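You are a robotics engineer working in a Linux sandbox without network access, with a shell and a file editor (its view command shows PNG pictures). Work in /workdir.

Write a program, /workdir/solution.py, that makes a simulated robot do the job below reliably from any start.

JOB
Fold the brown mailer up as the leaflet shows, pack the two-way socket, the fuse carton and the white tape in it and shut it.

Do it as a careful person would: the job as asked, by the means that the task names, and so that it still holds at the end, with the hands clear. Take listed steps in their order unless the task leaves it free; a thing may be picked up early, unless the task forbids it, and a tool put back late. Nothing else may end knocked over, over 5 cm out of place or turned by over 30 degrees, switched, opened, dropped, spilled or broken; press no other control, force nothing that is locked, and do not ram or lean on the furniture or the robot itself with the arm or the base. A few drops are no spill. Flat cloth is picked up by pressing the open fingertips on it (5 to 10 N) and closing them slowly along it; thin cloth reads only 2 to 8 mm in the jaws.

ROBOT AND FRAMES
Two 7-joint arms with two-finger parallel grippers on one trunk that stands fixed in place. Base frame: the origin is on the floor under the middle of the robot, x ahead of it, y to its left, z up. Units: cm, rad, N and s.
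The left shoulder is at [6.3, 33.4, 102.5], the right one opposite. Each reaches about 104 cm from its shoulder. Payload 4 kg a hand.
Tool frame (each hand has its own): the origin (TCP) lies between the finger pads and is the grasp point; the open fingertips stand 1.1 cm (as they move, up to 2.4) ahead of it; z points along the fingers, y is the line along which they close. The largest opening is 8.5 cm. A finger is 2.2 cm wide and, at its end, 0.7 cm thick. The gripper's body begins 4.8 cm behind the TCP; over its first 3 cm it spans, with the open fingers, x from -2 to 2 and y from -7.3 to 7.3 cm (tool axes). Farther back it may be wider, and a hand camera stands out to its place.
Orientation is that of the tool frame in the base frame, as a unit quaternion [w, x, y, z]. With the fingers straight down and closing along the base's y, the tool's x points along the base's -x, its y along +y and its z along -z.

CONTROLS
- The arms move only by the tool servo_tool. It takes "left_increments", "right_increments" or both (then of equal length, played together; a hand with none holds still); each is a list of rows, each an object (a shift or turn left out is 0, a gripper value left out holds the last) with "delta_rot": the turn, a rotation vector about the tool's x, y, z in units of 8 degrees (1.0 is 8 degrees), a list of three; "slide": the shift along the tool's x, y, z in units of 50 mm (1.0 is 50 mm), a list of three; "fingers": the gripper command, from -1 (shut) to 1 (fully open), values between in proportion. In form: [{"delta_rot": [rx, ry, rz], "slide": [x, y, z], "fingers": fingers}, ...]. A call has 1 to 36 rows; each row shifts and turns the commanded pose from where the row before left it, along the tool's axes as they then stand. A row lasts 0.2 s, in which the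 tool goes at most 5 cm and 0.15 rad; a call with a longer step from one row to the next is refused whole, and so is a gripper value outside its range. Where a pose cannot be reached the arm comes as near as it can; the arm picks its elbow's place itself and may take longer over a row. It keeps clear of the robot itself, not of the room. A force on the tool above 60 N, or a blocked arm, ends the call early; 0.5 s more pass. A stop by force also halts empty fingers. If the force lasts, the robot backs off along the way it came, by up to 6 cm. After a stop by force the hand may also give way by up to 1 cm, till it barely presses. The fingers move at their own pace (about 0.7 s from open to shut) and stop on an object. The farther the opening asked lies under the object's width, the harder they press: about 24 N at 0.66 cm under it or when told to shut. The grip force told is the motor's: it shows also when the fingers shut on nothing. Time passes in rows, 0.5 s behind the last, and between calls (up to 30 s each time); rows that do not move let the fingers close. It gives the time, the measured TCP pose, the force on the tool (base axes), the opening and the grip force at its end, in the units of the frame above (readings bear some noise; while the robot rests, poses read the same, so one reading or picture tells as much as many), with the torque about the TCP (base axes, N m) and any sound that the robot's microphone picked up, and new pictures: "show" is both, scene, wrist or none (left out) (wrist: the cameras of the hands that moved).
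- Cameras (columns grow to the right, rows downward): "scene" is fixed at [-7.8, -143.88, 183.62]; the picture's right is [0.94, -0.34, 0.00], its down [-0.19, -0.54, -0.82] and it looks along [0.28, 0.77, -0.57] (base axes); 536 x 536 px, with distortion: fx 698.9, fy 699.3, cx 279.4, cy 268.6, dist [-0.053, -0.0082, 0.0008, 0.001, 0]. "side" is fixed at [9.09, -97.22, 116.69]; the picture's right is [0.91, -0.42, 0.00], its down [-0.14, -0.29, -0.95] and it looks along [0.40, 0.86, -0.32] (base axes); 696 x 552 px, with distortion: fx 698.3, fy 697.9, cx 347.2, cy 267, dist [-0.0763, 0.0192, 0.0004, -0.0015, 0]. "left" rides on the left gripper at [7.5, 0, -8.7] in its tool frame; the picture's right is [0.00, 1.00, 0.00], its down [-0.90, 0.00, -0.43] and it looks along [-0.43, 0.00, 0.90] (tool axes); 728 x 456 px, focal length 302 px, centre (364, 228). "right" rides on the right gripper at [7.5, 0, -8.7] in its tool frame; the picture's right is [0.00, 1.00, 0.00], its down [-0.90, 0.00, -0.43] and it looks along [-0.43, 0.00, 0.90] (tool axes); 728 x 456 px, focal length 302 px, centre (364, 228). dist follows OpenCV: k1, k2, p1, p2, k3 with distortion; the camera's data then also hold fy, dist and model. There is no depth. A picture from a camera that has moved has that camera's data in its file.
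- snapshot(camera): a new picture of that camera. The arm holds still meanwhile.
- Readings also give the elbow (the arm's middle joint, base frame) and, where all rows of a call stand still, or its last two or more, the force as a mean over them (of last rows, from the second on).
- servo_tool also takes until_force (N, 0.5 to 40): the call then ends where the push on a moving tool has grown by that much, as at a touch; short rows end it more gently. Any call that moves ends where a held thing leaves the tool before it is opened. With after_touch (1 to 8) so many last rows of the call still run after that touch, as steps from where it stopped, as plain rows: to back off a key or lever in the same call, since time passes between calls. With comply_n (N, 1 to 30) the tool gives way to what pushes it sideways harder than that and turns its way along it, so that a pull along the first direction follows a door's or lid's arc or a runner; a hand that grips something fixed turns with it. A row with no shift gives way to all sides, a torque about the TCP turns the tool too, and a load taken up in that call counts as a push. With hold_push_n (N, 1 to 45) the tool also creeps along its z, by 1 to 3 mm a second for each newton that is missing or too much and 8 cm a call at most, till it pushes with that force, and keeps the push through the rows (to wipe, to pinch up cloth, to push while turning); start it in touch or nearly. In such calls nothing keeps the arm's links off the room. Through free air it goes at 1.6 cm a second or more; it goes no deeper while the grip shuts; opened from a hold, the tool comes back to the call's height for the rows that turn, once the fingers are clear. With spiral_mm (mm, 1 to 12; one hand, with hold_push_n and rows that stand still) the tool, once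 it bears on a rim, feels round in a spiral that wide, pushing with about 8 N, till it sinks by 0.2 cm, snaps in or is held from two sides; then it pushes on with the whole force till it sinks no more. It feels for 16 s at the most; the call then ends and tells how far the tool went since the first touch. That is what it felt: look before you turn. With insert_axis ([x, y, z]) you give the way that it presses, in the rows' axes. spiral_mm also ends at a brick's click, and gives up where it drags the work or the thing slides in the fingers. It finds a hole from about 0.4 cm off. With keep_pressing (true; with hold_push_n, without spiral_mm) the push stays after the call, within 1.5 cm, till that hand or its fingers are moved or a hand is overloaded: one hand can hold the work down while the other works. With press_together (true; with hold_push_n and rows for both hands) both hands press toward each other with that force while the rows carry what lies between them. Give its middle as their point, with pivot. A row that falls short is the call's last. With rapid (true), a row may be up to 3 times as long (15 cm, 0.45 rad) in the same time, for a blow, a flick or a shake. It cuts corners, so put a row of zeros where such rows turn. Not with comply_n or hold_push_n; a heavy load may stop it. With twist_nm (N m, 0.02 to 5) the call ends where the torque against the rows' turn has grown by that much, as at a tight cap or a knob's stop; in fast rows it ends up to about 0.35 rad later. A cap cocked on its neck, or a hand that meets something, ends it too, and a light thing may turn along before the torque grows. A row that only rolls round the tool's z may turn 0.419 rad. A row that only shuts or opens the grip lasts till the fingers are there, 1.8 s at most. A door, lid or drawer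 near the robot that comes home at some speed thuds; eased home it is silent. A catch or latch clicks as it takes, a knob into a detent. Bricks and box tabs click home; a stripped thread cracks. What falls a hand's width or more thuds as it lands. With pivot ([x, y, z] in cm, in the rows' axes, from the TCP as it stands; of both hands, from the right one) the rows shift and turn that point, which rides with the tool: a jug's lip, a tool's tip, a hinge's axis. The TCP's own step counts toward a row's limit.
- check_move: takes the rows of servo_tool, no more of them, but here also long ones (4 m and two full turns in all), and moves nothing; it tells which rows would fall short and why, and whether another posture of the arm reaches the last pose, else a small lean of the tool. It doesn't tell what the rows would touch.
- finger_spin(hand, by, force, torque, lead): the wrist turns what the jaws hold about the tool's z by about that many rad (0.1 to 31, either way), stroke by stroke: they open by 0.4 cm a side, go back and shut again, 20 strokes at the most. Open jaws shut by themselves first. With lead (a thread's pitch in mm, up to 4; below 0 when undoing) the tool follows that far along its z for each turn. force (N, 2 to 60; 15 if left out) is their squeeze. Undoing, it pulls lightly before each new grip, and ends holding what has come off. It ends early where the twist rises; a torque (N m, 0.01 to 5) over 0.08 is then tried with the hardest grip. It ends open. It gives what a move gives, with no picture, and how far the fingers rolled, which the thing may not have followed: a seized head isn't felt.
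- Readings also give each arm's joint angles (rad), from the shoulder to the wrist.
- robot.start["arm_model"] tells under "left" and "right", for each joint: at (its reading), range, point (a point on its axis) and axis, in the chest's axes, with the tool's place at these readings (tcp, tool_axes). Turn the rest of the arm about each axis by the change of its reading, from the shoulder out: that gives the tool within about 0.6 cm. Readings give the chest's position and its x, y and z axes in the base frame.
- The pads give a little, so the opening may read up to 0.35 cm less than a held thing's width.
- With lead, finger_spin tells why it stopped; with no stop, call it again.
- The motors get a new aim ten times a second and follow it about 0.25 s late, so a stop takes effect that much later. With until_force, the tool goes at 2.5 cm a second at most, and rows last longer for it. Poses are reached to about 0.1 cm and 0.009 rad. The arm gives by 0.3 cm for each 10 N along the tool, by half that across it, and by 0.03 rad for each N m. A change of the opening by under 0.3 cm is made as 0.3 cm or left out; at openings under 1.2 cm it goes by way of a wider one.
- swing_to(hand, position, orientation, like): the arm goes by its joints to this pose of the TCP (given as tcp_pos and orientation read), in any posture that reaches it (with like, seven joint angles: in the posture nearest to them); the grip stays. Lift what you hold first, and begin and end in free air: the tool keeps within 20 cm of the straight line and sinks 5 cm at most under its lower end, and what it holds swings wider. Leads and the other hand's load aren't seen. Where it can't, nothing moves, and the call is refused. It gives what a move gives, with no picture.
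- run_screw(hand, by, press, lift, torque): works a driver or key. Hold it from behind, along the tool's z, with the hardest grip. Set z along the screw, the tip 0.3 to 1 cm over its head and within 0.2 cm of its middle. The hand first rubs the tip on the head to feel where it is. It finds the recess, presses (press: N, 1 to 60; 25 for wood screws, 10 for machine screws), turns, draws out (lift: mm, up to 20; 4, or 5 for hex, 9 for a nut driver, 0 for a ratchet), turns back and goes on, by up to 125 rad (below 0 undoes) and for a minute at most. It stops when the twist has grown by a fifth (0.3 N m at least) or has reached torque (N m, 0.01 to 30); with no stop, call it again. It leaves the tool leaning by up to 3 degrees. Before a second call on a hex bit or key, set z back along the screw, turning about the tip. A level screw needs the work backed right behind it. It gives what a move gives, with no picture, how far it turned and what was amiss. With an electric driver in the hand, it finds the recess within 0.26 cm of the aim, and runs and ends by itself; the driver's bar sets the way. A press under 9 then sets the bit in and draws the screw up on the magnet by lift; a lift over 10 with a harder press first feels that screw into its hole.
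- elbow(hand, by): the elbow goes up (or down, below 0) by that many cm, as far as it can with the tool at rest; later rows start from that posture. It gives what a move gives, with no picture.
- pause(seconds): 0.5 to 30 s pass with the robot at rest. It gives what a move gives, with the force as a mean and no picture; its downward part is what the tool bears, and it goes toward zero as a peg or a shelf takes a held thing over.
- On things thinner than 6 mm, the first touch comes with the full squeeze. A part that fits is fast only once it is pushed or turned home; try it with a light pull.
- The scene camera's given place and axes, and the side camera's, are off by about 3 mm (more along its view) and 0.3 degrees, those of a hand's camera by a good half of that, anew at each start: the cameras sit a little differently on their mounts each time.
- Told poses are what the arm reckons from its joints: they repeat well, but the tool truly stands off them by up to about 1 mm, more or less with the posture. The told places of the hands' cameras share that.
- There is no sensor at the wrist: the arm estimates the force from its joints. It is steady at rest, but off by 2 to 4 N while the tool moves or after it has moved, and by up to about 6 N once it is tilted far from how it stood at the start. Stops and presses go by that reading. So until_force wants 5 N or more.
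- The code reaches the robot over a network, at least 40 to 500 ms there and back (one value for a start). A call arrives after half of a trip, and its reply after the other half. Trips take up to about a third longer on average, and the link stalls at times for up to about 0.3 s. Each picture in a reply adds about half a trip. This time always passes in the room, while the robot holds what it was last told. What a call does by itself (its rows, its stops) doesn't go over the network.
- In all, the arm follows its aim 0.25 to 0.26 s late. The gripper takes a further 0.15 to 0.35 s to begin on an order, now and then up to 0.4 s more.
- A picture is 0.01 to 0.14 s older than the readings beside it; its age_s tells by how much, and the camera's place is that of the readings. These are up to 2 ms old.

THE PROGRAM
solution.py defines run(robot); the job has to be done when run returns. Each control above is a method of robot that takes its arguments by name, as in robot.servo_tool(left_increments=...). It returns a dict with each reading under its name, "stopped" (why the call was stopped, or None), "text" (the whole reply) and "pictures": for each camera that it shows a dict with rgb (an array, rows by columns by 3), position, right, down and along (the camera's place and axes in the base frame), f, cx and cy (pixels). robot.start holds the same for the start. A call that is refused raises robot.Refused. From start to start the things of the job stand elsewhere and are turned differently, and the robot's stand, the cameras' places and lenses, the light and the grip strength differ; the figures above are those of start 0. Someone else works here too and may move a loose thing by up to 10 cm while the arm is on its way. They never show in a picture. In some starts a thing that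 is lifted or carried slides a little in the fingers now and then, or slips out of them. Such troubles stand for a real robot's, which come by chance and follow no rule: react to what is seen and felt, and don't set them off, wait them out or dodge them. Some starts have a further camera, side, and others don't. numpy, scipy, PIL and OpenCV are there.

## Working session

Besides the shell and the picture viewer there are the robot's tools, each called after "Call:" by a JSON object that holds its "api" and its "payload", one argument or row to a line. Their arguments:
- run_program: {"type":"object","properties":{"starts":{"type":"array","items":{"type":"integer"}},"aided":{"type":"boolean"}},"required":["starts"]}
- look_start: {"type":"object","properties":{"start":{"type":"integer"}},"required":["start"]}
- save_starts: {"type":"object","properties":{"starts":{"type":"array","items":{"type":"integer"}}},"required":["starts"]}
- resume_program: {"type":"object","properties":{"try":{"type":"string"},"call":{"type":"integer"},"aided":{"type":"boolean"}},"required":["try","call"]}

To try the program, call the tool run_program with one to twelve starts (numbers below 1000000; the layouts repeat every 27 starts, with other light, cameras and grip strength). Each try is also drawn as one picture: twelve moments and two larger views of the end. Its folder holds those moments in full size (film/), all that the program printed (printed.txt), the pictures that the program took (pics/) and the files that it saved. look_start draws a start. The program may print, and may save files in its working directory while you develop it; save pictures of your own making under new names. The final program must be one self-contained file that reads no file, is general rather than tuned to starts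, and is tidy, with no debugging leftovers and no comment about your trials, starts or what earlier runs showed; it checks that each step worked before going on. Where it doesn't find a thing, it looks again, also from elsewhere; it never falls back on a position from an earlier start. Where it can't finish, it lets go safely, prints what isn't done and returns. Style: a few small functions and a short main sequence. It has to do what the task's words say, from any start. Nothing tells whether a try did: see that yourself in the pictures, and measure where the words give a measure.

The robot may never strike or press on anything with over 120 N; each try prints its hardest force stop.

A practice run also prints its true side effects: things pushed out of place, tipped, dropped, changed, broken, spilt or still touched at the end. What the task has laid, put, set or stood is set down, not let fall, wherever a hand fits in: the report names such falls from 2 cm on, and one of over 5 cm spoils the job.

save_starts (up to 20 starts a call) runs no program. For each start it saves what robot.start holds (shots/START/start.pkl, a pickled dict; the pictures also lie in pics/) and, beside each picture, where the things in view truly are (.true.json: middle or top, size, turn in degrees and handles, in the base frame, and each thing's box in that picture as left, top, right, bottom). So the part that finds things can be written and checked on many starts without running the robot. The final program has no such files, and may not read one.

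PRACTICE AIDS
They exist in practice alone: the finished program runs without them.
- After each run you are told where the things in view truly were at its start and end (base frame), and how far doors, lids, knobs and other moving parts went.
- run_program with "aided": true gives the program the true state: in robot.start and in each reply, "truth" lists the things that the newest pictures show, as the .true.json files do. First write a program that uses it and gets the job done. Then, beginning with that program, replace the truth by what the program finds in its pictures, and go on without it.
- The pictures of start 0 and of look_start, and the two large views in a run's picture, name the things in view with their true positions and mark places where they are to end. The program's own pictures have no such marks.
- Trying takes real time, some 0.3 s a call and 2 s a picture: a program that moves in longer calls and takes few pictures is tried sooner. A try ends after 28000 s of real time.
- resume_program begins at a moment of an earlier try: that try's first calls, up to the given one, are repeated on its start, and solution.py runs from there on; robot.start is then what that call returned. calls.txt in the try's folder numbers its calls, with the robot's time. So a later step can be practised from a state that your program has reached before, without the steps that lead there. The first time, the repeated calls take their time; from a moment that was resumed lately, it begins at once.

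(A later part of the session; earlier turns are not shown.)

Call:
{"api": "run_program", "payload": {
  "starts": [21,14,16,0,1],
  "aided": true
}}

```text
start 21: the program ran to its end; ended at 381 s after 143 calls; force stops 0; side effects: none; picture: runs/055_start21/film.png
truly, at the start (base frame, cm): brown mailer middle [50.9, 10.7, 72.2], turned 145.0 degrees; two-way socket middle [52.8, -27.1, 73.0], turned 77.0 degrees; brown mailer inside top [50.6, 10.4, 72.3], turned 145.0 degrees; fuse carton middle [73.3, -25.3, 72.9], turned -153.0 degrees; white tape middle [68.0, 29.2, 72.9], turned -15.0 degrees; brown mailer right front ear middle [46.0, 24.7, 72.2], turned to -0.0 degrees (shut 90.0, open 0.0); brown mailer front wall middle [55.9, 17.9, 72.2], turned to -0.0 degrees (shut 90.0, open 0.0); brown mailer right outer wall middle [40.2, 18.2, 72.2], turned to -0.0 degrees (shut 90.0, open 0.0); brown mailer right wall top middle [37.4, 20.2, 72.2], turned to -0.0 degrees (shut 90.0, open 0.0); brown mailer right inner wall middle [34.6, 22.2, 72.2], turned to -0.0 degrees (shut 90.0, open 0.0); brown mailer left lid wing middle [49.9, -9.9, 72.2], turned to -0.0 degrees (shut 90.0, open 0.0); brown mailer right back ear middle [36.1, 10.5, 72.2], turned to -0.0 degrees (shut 90.0, open 0.0); brown mailer tuck flap middle [36.1, -10.3, 72.1], turned to 0.0 degrees (shut 90.0, open 0.0); brown mailer back wall middle [45.8, 3.5, 72.2], turned to -0.0 degrees (shut 90.0, open 0.0); brown mailer left front ear middle [65.7, 10.9, 72.2], turned to -0.0 degrees (shut 90.0, open 0.0); brown mailer left back ear middle [55.7, -3.3, 72.2], turned to -0.0 degrees (shut 90.0, open 0.0)
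truly, at the end (base frame, cm): brown mailer middle [43.6, 0.1, 72.1], turned -92.0 degrees; two-way socket middle [58.8, -30.5, 73.0], turned 78.0 degrees; brown mailer inside top [44.0, 0.1, 72.3], turned -92.0 degrees; fuse carton middle [73.3, -25.3, 72.9], turned -153.0 degrees; white tape middle [68.2, 37.2, 72.9], turned -14.0 degrees; brown mailer right inner wall middle [42.9, -19.8, 72.2], turned to 0.0 degrees (shut 90.0, open 0.0); brown mailer left inner wall middle [44.2, 20.0, 72.2], turned to -0.0 degrees (shut 90.0, open 0.0); brown mailer right wall top middle [43.0, -16.3, 72.2], turned to 0.0 degrees (shut 90.0, open 0.0); brown mailer left wall top middle [44.1, 16.6, 72.2], turned to 0.0 degrees (shut 90.0, open 0.0); brown mailer left outer wall middle [44.0, 13.1, 72.2], turned to 0.0 degrees (shut 90.0, open 0.0); brown mailer right outer wall middle [43.1, -12.8, 72.2], turned to 0.0 degrees (shut 90.0, open 0.0); brown mailer left front ear middle [35.3, 12.4, 72.2], turned to 0.0 degrees (shut 90.0, open 0.0); brown mailer right front ear middle [34.5, -11.6, 72.2], turned to 0.0 degrees (shut 90.0, open 0.0); brown mailer right back ear middle [51.8, -12.1, 72.2], turned to 0.0 degrees (shut 90.0, open 0.0); brown mailer left back ear middle [52.6, 11.8, 72.2], turned to 0.0 degrees (shut 90.0, open 0.0); brown mailer right lid wing middle [60.7, -11.5, 72.2], turned to 0.0 degrees (shut 90.0, open 0.0)
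truly, parts that move: brown mailer right front ear turns from 90 (shut) to 0 (open) degrees: -0 at the start, -0 to -0 on the way, 0 at the end; brown mailer front wall turns from 90 (shut) to 0 (open) degrees: -0 at the start, -0 to 0.9 on the way, 0.9 at the end; brown mailer right outer wall turns from 90 (shut) to 0 (open) degrees: -0 at the start, -0 to -0 on the way, 0 at the end; brown mailer right wall top turns from 90 (shut) to 0 (open) degrees: -0 at the start, -0 to -0 on the way, 0 at the end; brown mailer right inner wall turns from 90 (shut) to 0 (open) degrees: -0 at the start, -0 to -0 on the way, 0 at the end; brown mailer left lid wing turns from 90 (shut) to 0 (open) degrees: -0 at the start, -0 to -0 on the way, 0 at the end; brown mailer right back ear turns from 90 (shut) to 0 (open) degrees: -0 at the start, -0 to -0 on the way, 0 at the end; brown mailer tuck flap turns from 90 (shut) to 0 (open) degrees: 0 at the start, 0 to 0 on the way, 0 at the end
Trouble: a pose is out of reach
Stopped: the card does not stay as it should. Not done: fold the front wall, fold the back wall, fold the right ears, fold the left ears, fold the right wall, fold the left wall, place the box, pack the two-way socket, pack the fuse carton, pack the white tape, look the box over, fold the tuck flap, fold the right wing, fold the left wing, shut the lid.

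start 14: the program ran to its end; ended at 1523 s after 542 calls; force stops 0; side effects: none; picture: runs/055_start14/film.png
truly, at the start (base frame, cm): brown mailer middle [47.5, -3.1, 72.1], turned -124.0 degrees; two-way socket middle [81.5, -23.0, 73.0], turned 17.0 degrees; brown mailer inside top [47.9, -3.3, 72.3], turned -124.0 degrees; fuse carton middle [61.6, -31.7, 72.9], turned 96.0 degrees; white tape middle [68.4, 31.7, 72.9], turned -141.0 degrees; brown mailer right lid wing middle [55.8, -22.0, 72.1], turned to 0.0 degrees (shut 90.0, open 0.0); brown mailer right back ear middle [48.0, -17.9, 72.1], turned to 0.0 degrees (shut 90.0, open 0.0); brown mailer left front ear middle [47.1, 11.7, 72.1], turned to -0.0 degrees (shut 90.0, open 0.0); brown mailer left inner wall middle [58.7, 13.4, 72.1], turned to 0.0 degrees (shut 90.0, open 0.0); brown mailer left wall top middle [56.8, 10.5, 72.1], turned to 0.0 degrees (shut 90.0, open 0.0); brown mailer left outer wall middle [54.8, 7.7, 72.1], turned to -0.0 degrees (shut 90.0, open 0.0); brown mailer lid middle [62.0, -12.9, 72.1], turned to -0.0 degrees (shut 90.0, open 0.0); brown mailer right wall top middle [38.3, -16.8, 72.1], turned to 0.0 degrees (shut 90.0, open 0.0); brown mailer right outer wall middle [40.3, -13.9, 72.1], turned to -0.0 degrees (shut 90.0, open 0.0); brown mailer right inner wall middle [36.4, -19.6, 72.1], turned to 0.0 degrees (shut 90.0, open 0.0); brown mailer back wall middle [54.8, -8.0, 72.1], turned to -0.0 degrees (shut 90.0, open 0.0)
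truly, at the end (base frame, cm): brown mailer middle [52.2, -0.9, 72.1], turned -89.0 degrees; two-way socket middle [52.5, -6.8, 73.3], turned -179.0 degrees; brown mailer inside top [52.6, -0.9, 72.3], turned -89.0 degrees; fuse carton middle [52.1, 4.8, 73.2], turned 2.0 degrees; white tape middle [52.3, -1.0, 73.2], turned 37.0 degrees; brown mailer left wall top middle [52.0, 8.6, 78.5], turned to 87.0 degrees (shut 90.0, open 0.0); brown mailer right wall top middle [52.3, -10.5, 78.5], turned to 86.0 degrees (shut 90.0, open 0.0); brown mailer left outer wall middle [52.0, 8.9, 75.3], turned to 89.6 degrees (shut 90.0, open 0.0); brown mailer right outer wall middle [52.3, -10.8, 75.3], turned to 89.6 degrees (shut 90.0, open 0.0); brown mailer left front ear middle [48.8, 8.5, 75.2], turned to 89.5 degrees (shut 90.0, open 0.0); brown mailer right front ear middle [49.2, -10.5, 75.2], turned to 89.5 degrees (shut 90.0, open 0.0); brown mailer left lid wing middle [52.0, 7.7, 76.0], turned to 92.9 degrees (shut 90.0, open 0.0); brown mailer right lid wing middle [52.4, -9.5, 76.0], turned to 92.5 degrees (shut 90.0, open 0.0); brown mailer right inner wall middle [52.3, -10.1, 75.4], turned to 93.3 degrees (shut 90.0, open 0.0); brown mailer left inner wall middle [52.0, 8.2, 75.4], turned to 92.4 degrees (shut 90.0, open 0.0); brown mailer right back ear middle [55.4, -10.4, 75.1], turned to 89.5 degrees (shut 90.0, open 0.0)
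truly, parts that move: brown mailer right lid wing turns from 90 (shut) to 0 (open) degrees: 0 at the start, 0 to 157 on the way, 92.5 at the end; brown mailer right back ear turns from 90 (shut) to 0 (open) degrees: 0 at the start, -42.8 to 147 on the way, 89.5 at the end; brown mailer left front ear turns from 90 (shut) to 0 (open) degrees: -0 at the start, -54.6 to 152.1 on the way, 89.5 at the end; brown mailer left inner wall turns from 90 (shut) to 0 (open) degrees: 0 at the start, 0 to 135.6 on the way, 92.4 at the end; brown mailer left wall top turns from 90 (shut) to 0 (open) degrees: 0 at the start, -0.7 to 90.6 on the way, 87 at the end; brown mailer left outer wall turns from 90 (shut) to 0 (open) degrees: -0 at the start, -0 to 90.5 on the way, 89.6 at the end; brown mailer lid turns from 90 (shut) to 0 (open) degrees: -0 at the start, -28.7 to 90 on the way, 90 at the end; brown mailer right wall top turns from 90 (shut) to 0 (open) degrees: 0 at the start, -0.6 to 88.5 on the way, 86 at the end
Trouble: the finger missed a panel's edge
Trouble: the tabs did not click
The mailer is folded, packed and shut.

start 16: the program ran to its end; ended at 1353 s after 471 calls; force stops 0; side effects: none; picture: runs/055_start16/film.png
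truly, at the start (base frame, cm): brown mailer middle [54.1, 11.3, 72.1], turned -76.0 degrees; two-way socket middle [74.8, -5.5, 73.0], turned 92.0 degrees; brown mailer inside top [54.5, 11.4, 72.3], turned -76.0 degrees; fuse carton middle [70.4, -25.0, 72.9], turned 0.0 degrees; white tape middle [72.6, 24.8, 73.2], turned 24.0 degrees; brown mailer left inner wall middle [49.2, 30.6, 72.1], turned to 0.0 degrees (shut 90.0, open 0.0); brown mailer left wall top middle [50.0, 27.3, 72.1], turned to -0.0 degrees (shut 90.0, open 0.0); brown mailer left outer wall middle [50.9, 23.9, 72.1], turned to 0.0 degrees (shut 90.0, open 0.0); brown mailer left back ear middle [59.5, 25.1, 72.1], turned to 0.0 degrees (shut 90.0, open 0.0); brown mailer left lid wing middle [68.3, 26.3, 72.1], turned to 0.0 degrees (shut 90.0, open 0.0); brown mailer left front ear middle [42.7, 20.8, 72.1], turned to -0.0 degrees (shut 90.0, open 0.0); brown mailer back wall middle [62.6, 13.5, 72.1], turned to -0.0 degrees (shut 90.0, open 0.0); brown mailer right inner wall middle [59.0, -8.0, 72.1], turned to -0.0 degrees (shut 90.0, open 0.0); brown mailer lid middle [71.0, 15.6, 72.1], turned to -0.0 degrees (shut 90.0, open 0.0); brown mailer right wall top middle [58.1, -4.7, 72.1], turned to -0.0 degrees (shut 90.0, open 0.0); brown mailer front wall middle [45.6, 9.2, 72.1], turned to -0.0 degrees (shut 90.0, open 0.0)
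truly, at the end (base frame, cm): brown mailer middle [53.0, 0.1, 72.1], turned -90.0 degrees; two-way socket middle [52.9, -6.0, 73.3], turned 180.0 degrees; brown mailer inside top [53.4, 0.1, 72.3], turned -90.0 degrees; fuse carton middle [52.9, 5.9, 73.2], turned -179.0 degrees; white tape middle [53.1, 0.0, 73.2], turned -157.0 degrees; brown mailer left wall top middle [53.0, 9.6, 78.5], turned to 86.3 degrees (shut 90.0, open 0.0); brown mailer right wall top middle [53.1, -9.4, 78.5], turned to 85.4 degrees (shut 90.0, open 0.0); brown mailer left outer wall middle [53.0, 10.0, 75.3], turned to 89.6 degrees (shut 90.0, open 0.0); brown mailer right outer wall middle [53.1, -9.8, 75.3], turned to 89.6 degrees (shut 90.0, open 0.0); brown mailer left front ear middle [49.8, 9.6, 75.2], turned to 89.5 degrees (shut 90.0, open 0.0); brown mailer right front ear middle [49.9, -9.4, 75.2], turned to 89.7 degrees (shut 90.0, open 0.0); brown mailer left lid wing middle [53.0, 8.7, 76.1], turned to 93.4 degrees (shut 90.0, open 0.0); brown mailer right lid wing middle [53.1, -8.6, 76.1], turned to 91.3 degrees (shut 90.0, open 0.0); brown mailer left inner wall middle [53.0, 9.2, 75.4], turned to 93.0 degrees (shut 90.0, open 0.0); brown mailer right inner wall middle [53.1, -9.0, 75.4], turned to 94.0 degrees (shut 90.0, open 0.0); brown mailer left back ear middle [56.1, 9.6, 75.1], turned to 89.5 degrees (shut 90.0, open 0.0)
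truly, parts that move: brown mailer left inner wall turns from 90 (shut) to 0 (open) degrees: 0 at the start, 0 to 138.5 on the way, 93 at the end; brown mailer left wall top turns from 90 (shut) to 0 (open) degrees: -0 at the start, -0 to 89.8 on the way, 86.3 at the end; brown mailer left outer wall turns from 90 (shut) to 0 (open) degrees: 0 at the start, 0 to 90.5 on the way, 89.6 at the end; brown mailer left back ear turns from 90 (shut) to 0 (open) degrees: 0 at the start, -43.8 to 143.1 on the way, 89.5 at the end; brown mailer left lid wing turns from 90 (shut) to 0 (open) degrees: 0 at the start, -20.9 to 156.5 on the way, 93.4 at the end; brown mailer left front ear turns from 90 (shut) to 0 (open) degrees: -0 at the start, -42.9 to 149.8 on the way, 89.5 at the end; brown mailer back wall turns from 90 (shut) to 0 (open) degrees: -0 at the start, -0 to 152 on the way, 91.1 at the end; brown mailer right inner wall turns from 90 (shut) to 0 (open) degrees: -0 at the start, -0 to 138.6 on the way, 94 at the end
The mailer is folded, packed and shut.

start 0: the program ran to its end; ended at 1331 s after 448 calls; force stops 0; side effects: none; picture: runs/055_start0/film.png
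truly, at the start (base frame, cm): brown mailer middle [31.0, -16.2, 72.1], turned -93.0 degrees; two-way socket middle [53.8, -25.4, 73.3], turned -116.0 degrees; brown mailer inside top [31.4, -16.2, 72.3], turned -93.0 degrees; fuse carton middle [64.7, -31.6, 72.9], turned 77.0 degrees; white tape middle [44.8, 14.1, 72.9], turned -154.0 degrees; brown mailer left inner wall middle [32.2, 3.7, 72.2], turned to -0.0 degrees (shut 90.0, open 0.0); brown mailer left wall top middle [32.0, 0.3, 72.2], turned to -0.0 degrees (shut 90.0, open 0.0); brown mailer left back ear middle [40.4, -4.7, 72.2], turned to 0.0 degrees (shut 90.0, open 0.0); brown mailer left outer wall middle [31.8, -3.2, 72.2], turned to -0.0 degrees (shut 90.0, open 0.0); brown mailer left lid wing middle [49.1, -6.2, 72.1], turned to 0.0 degrees (shut 90.0, open 0.0); brown mailer right lid wing middle [47.9, -28.2, 72.1], turned to 0.0 degrees (shut 90.0, open 0.0); brown mailer left front ear middle [23.1, -3.7, 72.2], turned to -0.0 degrees (shut 90.0, open 0.0); brown mailer back wall middle [39.8, -16.7, 72.1], turned to -0.0 degrees (shut 90.0, open 0.0); brown mailer right back ear middle [39.0, -28.6, 72.1], turned to 0.0 degrees (shut 90.0, open 0.0); brown mailer right inner wall middle [29.9, -36.1, 72.2], turned to -0.0 degrees (shut 90.0, open 0.0); brown mailer lid middle [48.5, -17.2, 72.1], turned to -0.0 degrees (shut 90.0, open 0.0)
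truly, at the end (base frame, cm): brown mailer middle [53.0, 0.0, 72.1], turned -90.0 degrees; two-way socket middle [53.4, -6.3, 73.3], turned 0.0 degrees; brown mailer inside top [53.4, 0.0, 72.3], turned -90.0 degrees; fuse carton middle [53.3, 5.5, 73.2], turned 1.0 degrees; white tape middle [52.8, -0.2, 73.2], turned 33.0 degrees; brown mailer left wall top middle [53.0, 9.6, 78.4], turned to 91.6 degrees (shut 90.0, open 0.0); brown mailer right wall top middle [53.1, -9.5, 78.5], turned to 87.8 degrees (shut 90.0, open 0.0); brown mailer left outer wall middle [53.0, 9.9, 75.3], turned to 89.6 degrees (shut 90.0, open 0.0); brown mailer left front ear middle [49.8, 9.5, 75.2], turned to 89.5 degrees (shut 90.0, open 0.0); brown mailer right outer wall middle [53.1, -9.8, 75.3], turned to 89.6 degrees (shut 90.0, open 0.0); brown mailer right front ear middle [49.9, -9.5, 75.2], turned to 89.5 degrees (shut 90.0, open 0.0); brown mailer left lid wing middle [53.0, 8.5, 76.0], turned to 95.5 degrees (shut 90.0, open 0.0); brown mailer left inner wall middle [53.0, 9.2, 75.3], turned to 87.8 degrees (shut 90.0, open 0.0); brown mailer right lid wing middle [53.1, -8.7, 76.0], turned to 89.1 degrees (shut 90.0, open 0.0); brown mailer right inner wall middle [53.1, -9.1, 75.4], turned to 91.5 degrees (shut 90.0, open 0.0); brown mailer left back ear middle [56.0, 9.6, 75.1], turned to 89.5 degrees (shut 90.0, open 0.0)
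truly, parts that move: brown mailer left inner wall turns from 90 (shut) to 0 (open) degrees: -0 at the start, -0 to 140.5 on the way, 87.8 at the end; brown mailer left wall top turns from 90 (shut) to 0 (open) degrees: -0 at the start, -0 to 94.8 on the way, 91.6 at the end; brown mailer left back ear turns from 90 (shut) to 0 (open) degrees: 0 at the start, -50 to 146.5 on the way, 89.5 at the end; brown mailer left outer wall turns from 90 (shut) to 0 (open) degrees: -0 at the start, -0.1 to 90.5 on the way, 89.6 at the end; brown mailer left lid wing turns from 90 (shut) to 0 (open) degrees: 0 at the start, -20.7 to 159.9 on the way, 95.5 at the end; brown mailer right lid wing turns from 90 (shut) to 0 (open) degrees: 0 at the start, 0 to 155.5 on the way, 89.1 at the end; brown mailer left front ear turns from 90 (shut) to 0 (open) degrees: -0 at the start, -48.1 to 148.6 on the way, 89.5 at the end; brown mailer back wall turns from 90 (shut) to 0 (open) degrees: -0 at the start, -0 to 153.7 on the way, 91.1 at the end
The mailer is folded, packed and shut.

start 1: the program ran to its end; ended at 1478 s after 460 calls; force stops 1, the hardest at 60 N; side effects: none; picture: runs/055_start1/film.png
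truly, at the start (base frame, cm): brown mailer middle [47.3, 12.1, 72.2], turned -94.0 degrees; two-way socket middle [40.6, -16.3, 73.0], turned 0.0 degrees; brown mailer inside top [47.7, 12.0, 72.3], turned -94.0 degrees; fuse carton middle [57.7, -16.8, 72.9], turned 133.0 degrees; white tape middle [58.2, 37.5, 72.9], turned 35.0 degrees; brown mailer left inner wall middle [48.5, 31.9, 72.2], turned to -0.0 degrees (shut 90.0, open 0.0); brown mailer left wall top middle [48.3, 28.5, 72.2], turned to -0.0 degrees (shut 90.0, open 0.0); brown mailer left outer wall middle [48.1, 25.0, 72.2], turned to 0.0 degrees (shut 90.0, open 0.0); brown mailer left back ear middle [56.7, 23.5, 72.2], turned to -0.0 degrees (shut 90.0, open 0.0); brown mailer right inner wall middle [46.1, -7.8, 72.2], turned to -0.0 degrees (shut 90.0, open 0.0); brown mailer left front ear middle [39.4, 24.6, 72.2], turned to -0.0 degrees (shut 90.0, open 0.0); brown mailer right wall top middle [46.3, -4.4, 72.2], turned to -0.0 degrees (shut 90.0, open 0.0); brown mailer right outer wall middle [46.5, -0.9, 72.2], turned to 0.0 degrees (shut 90.0, open 0.0); brown mailer left lid wing middle [65.4, 22.0, 72.2], turned to -0.0 degrees (shut 90.0, open 0.0); brown mailer right front ear middle [37.9, 0.6, 72.2], turned to -0.0 degrees (shut 90.0, open 0.0); brown mailer right back ear middle [55.2, -0.5, 72.2], turned to -0.0 degrees (shut 90.0, open 0.0)
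truly, at the end (base frame, cm): brown mailer middle [51.6, -0.1, 72.1], turned -89.0 degrees; two-way socket middle [51.5, -6.0, 73.3], turned 179.0 degrees; brown mailer inside top [52.0, 0.0, 72.3], turned -89.0 degrees; fuse carton middle [52.0, 5.7, 73.2], turned 2.0 degrees; white tape middle [51.8, 0.0, 73.2], turned -146.0 degrees; brown mailer left wall top middle [51.3, 9.5, 78.5], turned to 84.1 degrees (shut 90.0, open 0.0); brown mailer right wall top middle [51.8, -9.6, 78.5], turned to 85.8 degrees (shut 90.0, open 0.0); brown mailer left outer wall middle [51.3, 9.8, 75.3], turned to 89.6 degrees (shut 90.0, open 0.0); brown mailer right outer wall middle [51.8, -9.9, 75.3], turned to 89.6 degrees (shut 90.0, open 0.0); brown mailer left front ear middle [48.2, 9.4, 75.2], turned to 89.5 degrees (shut 90.0, open 0.0); brown mailer right front ear middle [48.6, -9.6, 75.2], turned to 89.5 degrees (shut 90.0, open 0.0); brown mailer right lid wing middle [51.8, -8.7, 76.1], turned to 90.6 degrees (shut 90.0, open 0.0); brown mailer left lid wing middle [51.4, 8.6, 76.1], turned to 92.1 degrees (shut 90.0, open 0.0); brown mailer left inner wall middle [51.4, 9.1, 75.4], turned to 95.2 degrees (shut 90.0, open 0.0); brown mailer right inner wall middle [51.8, -9.2, 75.4], turned to 93.5 degrees (shut 90.0, open 0.0); brown mailer right back ear middle [54.9, -9.5, 75.1], turned to 89.5 degrees (shut 90.0, open 0.0)
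truly, parts that move: brown mailer left inner wall turns from 90 (shut) to 0 (open) degrees: -0 at the start, -0 to 130.5 on the way, 95.2 at the end; brown mailer left wall top turns from 90 (shut) to 0 (open) degrees: -0 at the start, -0 to 87.6 on the way, 84.1 at the end; brown mailer left outer wall turns from 90 (shut) to 0 (open) degrees: 0 at the start, 0 to 90.5 on the way, 89.6 at the end; brown mailer left back ear turns from 90 (shut) to 0 (open) degrees: -0 at the start, -41.2 to 145.5 on the way, 89.5 at the end; brown mailer right inner wall turns from 90 (shut) to 0 (open) degrees: -0 at the start, -0 to 140.8 on the way, 93.5 at the end; brown mailer left front ear turns from 90 (shut) to 0 (open) degrees: -0 at the start, -46.4 to 145.4 on the way, 89.5 at the end; brown mailer right wall top turns from 90 (shut) to 0 (open) degrees: -0 at the start, -0.8 to 88 on the way, 85.8 at the end; brown mailer right outer wall turns from 90 (shut) to 0 (open) degrees: 0 at the start, -0.1 to 90.5 on the way, 89.6 at the end
Trouble: stopped in row 5 (left hand): the force on the tool passed its limit at 60 N (the readings are from after the stop); the commanded pose is now the measured one
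The mailer is folded, packed and shut.
```

```bash
cd /workdir; dev/lg 055; grep LOOK runs/055_start14/log.txt | tail -6 | cut -c1-220
```

```text
== 055_start0
#17 pick right socket True w=3.67
#37 pick left tape True w=4.72
#58 slide_blank (30.8,-16.2,-94)(38.0,-0.0,-90)(38.0,-0.0,-90)
#283 pick right socket True w=3.67
in hand socket 0.30 [ 0.01  0.07 -0.46]
  !! ["stopped in row 6 (right hand): the force on the tool changed by as much as was asked; 
#295 look_for socket [5.35 0.35] 180 e(-0.25,0.21,2.0)
#303 pick right carton True w=4.00
  !! ['stopped in row 8 (right hand): the held thing left the tool; 
#304 put_in False
#316 look_for carton [31.66  4.  ] 78 e(0.30,-0.10,0.0)
#324 pick right carton True w=4.00
in hand carton 0.40 [-0.29  0.01 -0.37]
#337 look_for carton [-5.1   0.35] 0 e(-0.25,-0.14,-1.0)
#345 pick left tape True w=4.60
in hand tape 0.10 [ 0.23 -0.01 -0.22]
#356 look_for tape [0.15 0.25] -10 e(0.25,-0.09,0.0)
The mailer is folded, packed and shut.
== 055_start1
#17 pick right socket True w=3.69
#37 pick left carton True w=4.01
#59 slide_blank (47.5,12.3,-94)(44.0,-0.0,-90)(44.0,-0.0,-90)
#294 pick right socket True w=3.69
in hand socket -0.30 [ 0.06  0.02 -0.37]
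#307 look_for socket [5.6  0.15] 176 e(-0.15,-0.08,-2.0)
#315 pick left carton True w=4.01
in hand carton 0.30 [-0.29  0.04 -0.38]
#328 look_for carton [-5.35  0.65] 2 e(-0.25,-0.03,1.0)
#336 pick left tape True w=4.60
in hand tape 0.00 [-0.25  0.02 -0.25]
#347 look_for tape [0.  0.5] -10 e(-0.20,0.02,0.0)
Trouble: stopped in row 5 (left hand): the force on the tool passed its limit at 60 N (the readings are from after the stop); 
#432 LOOK BAD lid:35 tuck:65 0.91 fit  e(-0.10,0.02,1.2) box  e(-0.10,0.02,1.2)
The mailer is folded, packed and shut.
== 055_start14
#17 pick right socket True w=3.67
#37 pick left tape True w=4.56
#58 slide_blank (47.5,-3.1,-124)(44.4,-0.0,-90)(44.4,-0.0,-90)
#74 slide_blank (44.6,0.0,-92)(44.0,-0.0,-90)(44.0,-0.0,-90)
Trouble: the finger missed a panel's edge
#127 LOOK BAD lid:17 back:-11 lw:12 rbe:6 lbe:8 0.95 fit  e(0.17,0.12,0.2) box  e(0.07,-0.28,1.0)
Trouble: the tabs did not click
#311 LOOK BAD lid:-12 lo:8 lt:249 li:95 0.93 fit  e(-0.13,0.16,-0.8) box  e(-0.13,0.16,-0.8)
#369 pick right socket True w=3.73
in hand socket -0.20 [-0.13  0.01 -0.44]
#382 look_for socket [5.5  0.25] 180 e(-0.15,0.00,1.0)
#390 pick right carton True w=4.00
in hand carton 0.50 [ 0.07  0.03 -0.5 ]
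#403 look_for carton [-5.35  0.25] 2 e(-0.05,0.05,1.0)
#411 pick left tape True w=4.48
in hand tape 0.30 [ 0.21 -0.05 -0.07]
#422 look_for tape [-0.1   0.15] -10 e(-0.05,0.20,0.0)
  !! ["stopped in row 12 (left hand): the force on the tool changed by as much as was asked; 
#514 LOOK BAD lid:37 tuck:56 0.90 fit  e(0.00,0.00,0.4) box  e(0.00,0.00,0.4)
The mailer is folded, packed and shut.
== 055_start16
#17 pick right socket True w=6.19
#37 pick left tape True w=4.56
#58 slide_blank (54.0,11.6,-76)(44.4,-0.0,-90)(44.4,-0.0,-90)
#284 pick right socket True w=3.72
in hand socket 0.10 [ 0.18  0.06 -0.49]
  !! ['stopped in row 27 (right hand): the held thing left the tool; 
#287 put_in False
#299 look_for socket [21.36 -6.1 ] 274 e(-0.20,0.20,-2.0)
#307 pick right socket True w=3.72
in hand socket -0.10 [ 0.18 -0.02 -0.31]
#320 look_for socket [ 5.5 -0. ] 180 e(0.00,0.06,1.0)
#328 pick right carton True w=3.99
in hand carton 0.40 [ 0.17 -0.04 -0.38]
#341 look_for carton [-5.25  0.1 ] 182 e(0.10,-0.09,1.0)
#349 pick left tape True w=4.72
in hand tape -0.20 [ 0.1   0.05 -0.13]
#360 look_for tape [-0.    0.15] -10 e(-0.05,0.16,0.0)
#385 LOOK BAD lid:4 tuck:94 0.72 fit  e(0.10,-0.04,0.0) box  e(0.00,0.06,0.0)
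The mailer is folded, packed and shut.
== 055_start21
#17 pick right socket True w=3.68
#37 pick left tape True w=4.68
#58 slide_blank (50.8,10.8,-215)(44.0,-0.0,-90)(47.9,7.5,-174)
#75 slide_blank (47.9,7.8,-174)(44.0,-0.0,-90)(44.0,-0.0,-90)
Trouble: a pose is out of reach
#99 LOOK BAD lid:0 front:32 rfe:-4 lfe:-15 0.96 fit  e(-0.20,-0.00,0.4) box  e(0.40,-0.20,2.0)
#120 LOOK BAD lid:0 front:34 rfe:-7 lfe:-18 0.96 fit  e(-0.20,0.10,0.2) box  e(0.40,-0.20,2.0)
#141 LOOK BAD lid:0 front:1 rfe:5 lfe:1 0.96 fit  e(-0.20,0.05,0.2) box  e(0.40,-0.10,2.0)
Stopped: the card does not stay as it should. Not done: fold the front wall, fold the back wall, fold the right ears, fold the left ears, fold the right wall, fold the le
#428 LOOK ok lid:-12 0.81 fit  e(0.10,0.00,0.4) box  e(-0.30,0.00,0.0) M(0.0,0.3) y0 lfe=90 liw=91 lwing=-2 low=90 lwt=88 rbe=90 rfe=90 riw=92 row=90 rwt=87
#447 LOOK ok lid:3 tuck:57 0.76 fit  e(0.10,0.05,0.4) box  e(-0.10,0.00,0.0) M(0.0,0.1) y0 lbe=90 lfe=90 liw=91 lwing=-2 low=90 lwt=88 rfe=90 riw=93 row=90 rwt=87
#466 LOOK ok lid:3 rw:92 0.78 fit  e(0.10,0.10,0.8) box  e(-0.10,0.00,0.0) M(0.0,0.1) y0 lbe=90 lfe=90 liw=92 lwing=-2 low=90 lwt=88 rfe=90 riw=93 rwing=94 row=90 rwt=87
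#485 LOOK ok lid:1 lw:92 0.81 fit  e(-0.10,0.10,0.4) box  e(-0.20,0.10,0.0) M(0.1,0.2) y0 lfe=90 liw=92 lwing=93 low=90 lwt=88 rbe=90 rfe=90 riw=93 rwing=93 row=90 rwt=86
#514 LOOK BAD lid:37 tuck:56 0.90 fit  e(0.00,0.00,0.4) box  e(0.00,0.00,0.4) M(-0.0,-0.9) y1 lfe=90 liw=92 lwing=93 low=90 lwt=87 rbe=90 rfe=90 riw=93 rwing=92 row=90 rwt=86
#542 LOOK ok lid:90 tuck:90 0.91 fit  e(0.00,0.00,0.2) box  e(-0.10,-0.10,0.4) M(-0.1,0.1) y-0 lfe=90 liw=92 lwing=93 low=90 lwt=87 rbe=90 rfe=90 riw=93 rwing=92 row=90 rwt=86
```

```bash
cd /workdir; ls; ls dev; wc -l dev/p*.py; cat dev/all dev/final
```

```text
__pycache__
dev
pics
runs
shots
solution.py
start0
all
d5.py
data.py
dbg.py
dry
ev.py
fake.py
final
hist.py
lg
lib0.py
looks.py
m.png
m2.png
maps.py
mk
offline.py
p0_head.py
p1_motion.py
p2_model.py
p3_see.py
p4_fold.py
p4_v1.py
p5_lay.py
p6_pack.py
p7_main.py
q.py
sheet.py
show.py
srch.py
summ.py
t1.py
t10.py
t2.py
t3.py
t4.py
t5.py
t6.py
t7.py
t8.py
t9.py
tc.py
vis.py
    1 dev/p0_head.py
  246 dev/p1_motion.py
   51 dev/p2_model.py
  166 dev/p3_see.py
  416 dev/p4_fold.py
  201 dev/p4_v1.py
  268 dev/p5_lay.py
  104 dev/p6_pack.py
   63 dev/p7_main.py
 1516 total
#!/bin/bash
/workdir/dev/mk p1_motion.py p2_model.py p3_see.py p4_fold.py p5_lay.py p6_pack.py dbg.py d5.py p7_main.py $1
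#!/bin/bash
cd /workdir/dev; cat p0_head.py p1_motion.py p2_model.py p3_see.py p4_fold.py p5_lay.py p6_pack.py p7_main.py | grep -v '#dev$' | sed 's/ and not Dbg.dry//' > ../solution.py
python3 -m py_compile ../solution.py; grep -n 'Dbg' ../solution.py
```

```bash
cd /workdir/dev; cat p0_head.py p1_motion.py p2_model.py
```

```text
"""Folds the mailer, packs the socket, the fuse carton and the tape in it and shuts it."""
import re
from contextlib import contextmanager, suppress

import cv2
import numpy as np
from scipy.spatial.transform import Rotation as Rot

HANDS = {1: "right", -1: "left"}
FINGERS_DOWN = np.diag([1.0, -1.0, -1.0])
TABLE, FREE_AIR = 72.0, 80.5


class Failed(Exception):
    """A step that could not be done."""


def vec(*values):
    return np.array(values, float)


def sin(degrees):
    return np.sin(np.radians(degrees))


def cos(degrees):
    return np.cos(np.radians(degrees))


def wrap(degrees, period=360.0):
    return (degrees + period / 2) % period - period / 2


def turn2(degrees):
    return np.array([[cos(degrees), -sin(degrees)], [sin(degrees), cos(degrees)]])


def turn3(axis, degrees):
    return Rot.from_rotvec(np.radians(degrees) * np.asarray(axis, float)).as_matrix()


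# ---------------------------------------------------------------- hand poses
# A pose is [x, y, z, lean x, lean y, heading, opening]: the point between the
# fingertips, how far the hand leans from upright (degrees), the side that its
# camera is on (degrees) and the opening.

def pose(x, y, z, lean=(0, 0), heading=90, opening=0):
    return vec(x, y, z, *lean, heading, opening)


def shifted(p, dx=0, dy=0, dz=0, opening=None):
    return vec(p[0] + dx, p[1] + dy, p[2] + dz, *p[3:6], p[6] if opening is None else opening)


def tip_ahead(opening):
    """How far the fingertips stand ahead of the TCP."""
    return 2.4 - 5.7 * (cos(6) - np.sqrt(1 - (max(opening, 0) / 11.4 - sin(6)) ** 2))


def axes_of(p):
    return turn3((-p[4], p[3], 0), 1) @ turn3((0, 0, 1), p[5]) @ FINGERS_DOWN


def tool_of(p):
    axes = axes_of(p)
    return p[:3] - axes[:, 2] * tip_ahead(p[6]), axes


def pose_of(tip, axes, heading_near, opening):
    back = -axes[:, 2]
    lean = back[:2] / max(np.hypot(*back[:2]), 1e-9) * np.degrees(np.arccos(min(back[2], 1.0)))
    x = turn3((-lean[1], lean[0], 0), -1) @ axes[:, 0]
    heading = heading_near + wrap(np.degrees(np.arctan2(x[1], x[0])) - heading_near)
    return vec(*tip, *lean, heading, opening)


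def read_tool(reply, side):
    w, x, y, z = reply[HANDS[side] + "_orientation"]
    return vec(*reply[HANDS[side] + "_tcp_pos"]), Rot.from_quat([x, y, z, w]).as_matrix()


class Frame:
    """A level frame on the table. Poses are written for the right hand and mirrored for the left."""

    def __init__(self, x, y, z, yaw):
        self.origin, self.yaw = vec(x, y, z), yaw

    def points(self, local):
        return np.asarray(local, float) @ turn3((0, 0, 1), self.yaw).T + self.origin

    def local(self, points):
        return (np.asarray(points, float) - self.origin) @ turn3((0, 0, 1), self.yaw)

    def place(self, side, p):
        heading = p[5] if side > 0 else 180 - p[5]
        lean = turn2(self.yaw) @ (side * p[3], p[4])
        return vec(*self.points((side * p[0], p[1], p[2])), *lean, heading + self.yaw, p[6])

    def unplace(self, side, p):
        (u, v, z), lean, heading = self.local(p[:3]), turn2(-self.yaw) @ p[3:5], p[5] - self.yaw
        return vec(side * u, v, z, side * lean[0], lean[1], heading if side > 0 else 180 - heading, p[6])


class Kinematics:
    """One arm's joints, to choose postures and to know what it reaches."""

    def __init__(self, start, side):
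        model, chest = start["arm_model"][HANDS[side]], vec(*start["chest position"])
        self.at, self.limits = vec(*model["at"]), np.array(model["range"])
        self.points, self.axes = np.array(model["point"]) + chest, np.array(model["axis"])
        self.tcp, self.tool = vec(*model["tcp"]) + chest, read_tool(start, side)[1]

    def forward(self, q):
        turn, shift, points, axes = np.eye(3), np.zeros(3), [], []
        steps = Rot.from_rotvec(self.axes * (q - self.at)[:, None]).as_matrix()
        for point, axis, step in zip(self.points, self.axes, steps):
            points.append(turn @ point + shift)
            axes.append(turn @ axis)
            shift, turn = shift + turn @ (point - step @ point), turn @ step
        return turn @ self.tcp + shift, turn @ self.tool, np.array(points), np.array(axes)

    def solve(self, p):
        """Joint angles with the elbow up for a pose, or None if it is out of reach."""
        tcp, tool = tool_of(p)
        bearing = np.arctan2(*(tcp - self.points[0])[1::-1])
        rest = vec(-bearing, 0.6, 0, 1.5, 0, 1.1, 0)
        q = rest + vec(0, 0, 0, 0, 0, 0, np.clip(np.radians(p[5]) - bearing, -3, 3) * self.roll_sign())
        for i in range(60):
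            at, axes_now, points, axes = self.forward(q)
            error = np.r_[(tcp - at) / 30, Rot.from_matrix(tool @ axes_now.T).as_rotvec()]
            jacobian = np.vstack([np.cross(axes, at - points).T / 30, axes.T])
            inverse = jacobian.T @ np.linalg.inv(jacobian @ jacobian.T + 1e-3 * np.eye(6))
            step = inverse @ error
            if i < 45:
                step += (np.eye(7) - inverse @ jacobian) @ ((rest - q) * vec(0, 0.3, 0.3, 0, 0.1, 0.15, 0))
            q = np.clip(q + step * min(1, 0.4 / max(np.abs(step).max(), 1e-9)), *self.limits.T)
        return q if np.linalg.norm(error) < 0.01 else None

    def roll_sign(self):
        return -np.sign(self.axes[6] @ self.tool[:, 2])


class Arms:
    """Moves the hands through lists of poses and keeps track of what they were told."""

    def __init__(self, robot):
        self.robot, self.reply, self.clicks = robot, robot.start, 0
        self.kinematics = {side: Kinematics(robot.start, side) for side in HANDS}
        self.told = {side: pose(0, 0, 0, heading=0, opening=8.5) for side in HANDS}
        for side in HANDS:
            self.told[side] = self.measured(side)

    def note(self, reply):
        self.reply = reply
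        self.clicks += str(reply.get("heard")).count("click")

    def reading(self, side, name):
        return np.array(self.reply[f"{HANDS[side]}_{name}"])

    def measured(self, side):
        tcp, axes = read_tool(self.reply, side)
        heading, opening = self.told[side][5:]
        return pose_of(tcp + axes[:, 2] * tip_ahead(opening), axes, heading, opening)

    def lag(self, side):
        """How far the hand is from where it was told to be."""
        return (self.measured(side) - self.told[side])[:3]

    def from_shoulder(self, side, point):
        """The distance and the bearing of a point."""
        x, y = vec(*point[:2]) - self.kinematics[side].points[1][:2]
        return np.hypot(x, y), np.degrees(np.arctan2(y, x))

    def swing(self, side, p):
        """Goes by the joints to a pose in free air, in a posture with the elbow up."""
        p = shifted(p, opening=self.told[side][6])
        like = self.kinematics[side].solve(p)
        if like is None:
            raise Failed("a pose is out of reach")
        tcp, axes = tool_of(p)
        self.reply = self.robot.swing_to(hand=HANDS[side], position=tcp.tolist(), like=like.tolist(),
                                         orientation=np.roll(Rot.from_matrix(axes).as_quat(), 1).tolist())
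        self.told[side] = p

    def unflip(self, side):
        """Brings a wrist that has gone over to its mirrored posture back: straightened, it turns in place."""
        if self.reading(side, "joint angles")[5] > 0:
            return
        start = self.told[side]
        for _ in range(3):
            straighter = self.reading(side, "joint angles") * vec(1, 1, 1, 1, 1, 0.4, 1)
            axes = self.kinematics[side].forward(straighter)[1]
            self.go(side, pose_of((50, start[1], start[2] + 8), axes, *start[5:]))
        self.swing(side, self.told[side])
        self.go(side, start)

    def steps(self, ways, step):
        """Cuts the ways, which have equally many poses, into steps that one row can make."""
        now = {side: self.told[side] for side in ways}
        for leg in zip(*ways.values()):
            goal = dict(zip(ways, leg))
            count = 1
            for side in ways:
                change = goal[side] - now[side]
                angle = np.hypot(*change[3:5]) + abs(change[5])
                length = np.linalg.norm(change[:3]) + 0.04 * np.hypot(*change[3:5]) + 0.2 * abs(change[6])
                count = max(count, int(np.ceil(max(length / step, angle / 8, abs(change[6]) / 2) - 1e-6)))
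            for i in range(1, count + 1):
                yield {side: now[side] + (goal[side] - now[side]) * i / count for side in ways}
            now = goal

    def move(self, ways, step=4.0, carrying=False, **options):
        """Runs {side: poses}. False if a wanted touch or the loss of what is carried ended it early."""
        steps = list(self.steps(ways, step))
        for first in range(0, len(steps), 36):
            rows = {HANDS[side] + "_increments": [] for side in ways}
            for poses in steps[first:first + 36]:
                for side, p in poses.items():
                    rows[HANDS[side] + "_increments"].append(row(self.told[side], p))
                    self.told[side] = p
            self.note(self.robot.servo_tool(**rows, **options))
            stop = self.reply["stopped"]
            if not stop and "out of reach" not in self.reply["text"]:
                for side in ways:
                    if self.told[side][2] > FREE_AIR:
                        self.told[side][:3] += 0.4 * self.lag(side)
                continue
            wanted, self.told = self.told, {side: self.measured(side) for side in HANDS}
            slipped = re.search(r"row (\d+).*left the tool", stop or "")
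            if slipped and not carrying:
                rest = [{**wanted, **poses} for poses in steps[first + int(slipped[1]):] or steps[-1:]]
                return self.move({side: [poses[side] for poses in rest] for side in HANDS}, step, **options)
            if slipped or stop and "until_force" in options:
                return False
            raise Failed(stop or "a pose is out of reach")
        return True

    def go(self, side, *poses, **options):
        return self.move({side: poses}, **options)


def row(old, new):
    (tcp, axes), (next_tcp, next_axes) = tool_of(old), tool_of(new)
    return {"slide": (axes.T @ (next_tcp - tcp) / 5).tolist(),
            "delta_rot": (Rot.from_matrix(axes.T @ next_axes).as_rotvec(degrees=True) / 8).tolist(),
            "fingers": float(np.clip(new[6] / 4.25 - 1, -1, 1))}



# ---------------------------------------------------------------- the blank
# Its frame has u to the right and v toward the lid, from the middle of the base.

CARD = 0.3
WALL_V, SIDE_U, EAR_U, WING_U = 5.65, 9.83, 9.48, 8.7
LID_V, TUCK_V, HEIGHT = 11.97, 22.93, 6.31
LID, HINGE_Z = TUCK_V - LID_V, HEIGHT + CARD / 2


def mirrored(half):
    return half + [(-u, v) for u, v in half[::-1]]


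def make_panels():
    """name: (parent, a point on its crease, the way out from the crease, outline when flat)"""
    notch = [(1.1 * sin(a), -11.95 + 1.1 * cos(a)) for a in (15, 50, 90)]
    panels = {
        "base": (None, None, None, mirrored([(SIDE_U, -WALL_V), (SIDE_U, WALL_V)])),
        "front": ("base", (0, -WALL_V), (0, -1), mirrored(notch + [(9.55, -11.95), (9.55, -WALL_V)])),
        "back": ("base", (0, WALL_V), (0, 1), mirrored([(9.55, WALL_V), (9.55, LID_V)])),
        "lid": ("back", (0, LID_V), (0, 1), mirrored([(8.8, LID_V), (8.8, TUCK_V)])),
        "tuck": ("lid", (0, TUCK_V), (0, 1), mirrored([(8.3, TUCK_V), (8.3, 26.7), (7.7, 28.1), (6.3, 28.7)]))}
    ear = [(EAR_U, 5.95), (14.75, 5.95), (14.75, 10.2), (12.3, 11.6), (EAR_U, 11.7)]
    inner = [(16.81, 5.4), (22.95, 5.1), (22.95, 3.9), (23.2, 3.7), (23.2, 2.2), (22.95, 2.0)]
    for s in HANDS:
        for name, parent, crease, outline in [
                ("front ear", "front", EAR_U, [(u, -v) for u, v in ear]),
                ("back ear", "back", EAR_U, ear),
                ("wing", "lid", WING_U, [(8.7, 12.25), (11, 13), (13, 15.2), (14.2, 17), (14.2, 20.45), (8.7, 22.4)]),
                ("outer", "base", SIDE_U, [(SIDE_U, -5.8), (16.14, -5.8), (16.14, 5.8), (SIDE_U, 5.8)]),
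                ("top", ("outer", s), 16.14, [(16.14, -5.8), (16.81, -5.8), (16.81, 5.8), (16.14, 5.8)]),
                ("inner", ("top", s), 16.81, inner + [(u, -v) for u, v in inner[::-1]])]:
            panels[name, s] = (parent, (s * crease, 0), (s, 0), [(s * u, v) for u, v in outline])
    return panels


PANELS = make_panels()


def folded(name, angles, points=None, z=CARD / 2):
    """Where points of a panel (by default its outline) are, with the creases at these angles."""
    points = np.asarray(PANELS[name][3] if points is None else points, float)
    points = np.concatenate([points[..., :2], np.full(points.shape[:-1] + (1,), z)], -1)
    while name != "base":
        parent, crease, (du, dv), _ = PANELS[name]
        pivot = vec(*crease, CARD / 2)
        points = (points - pivot) @ turn3((dv, -du, 0), angles.get(name, 0)).T + pivot
        name = parent
    return points
```

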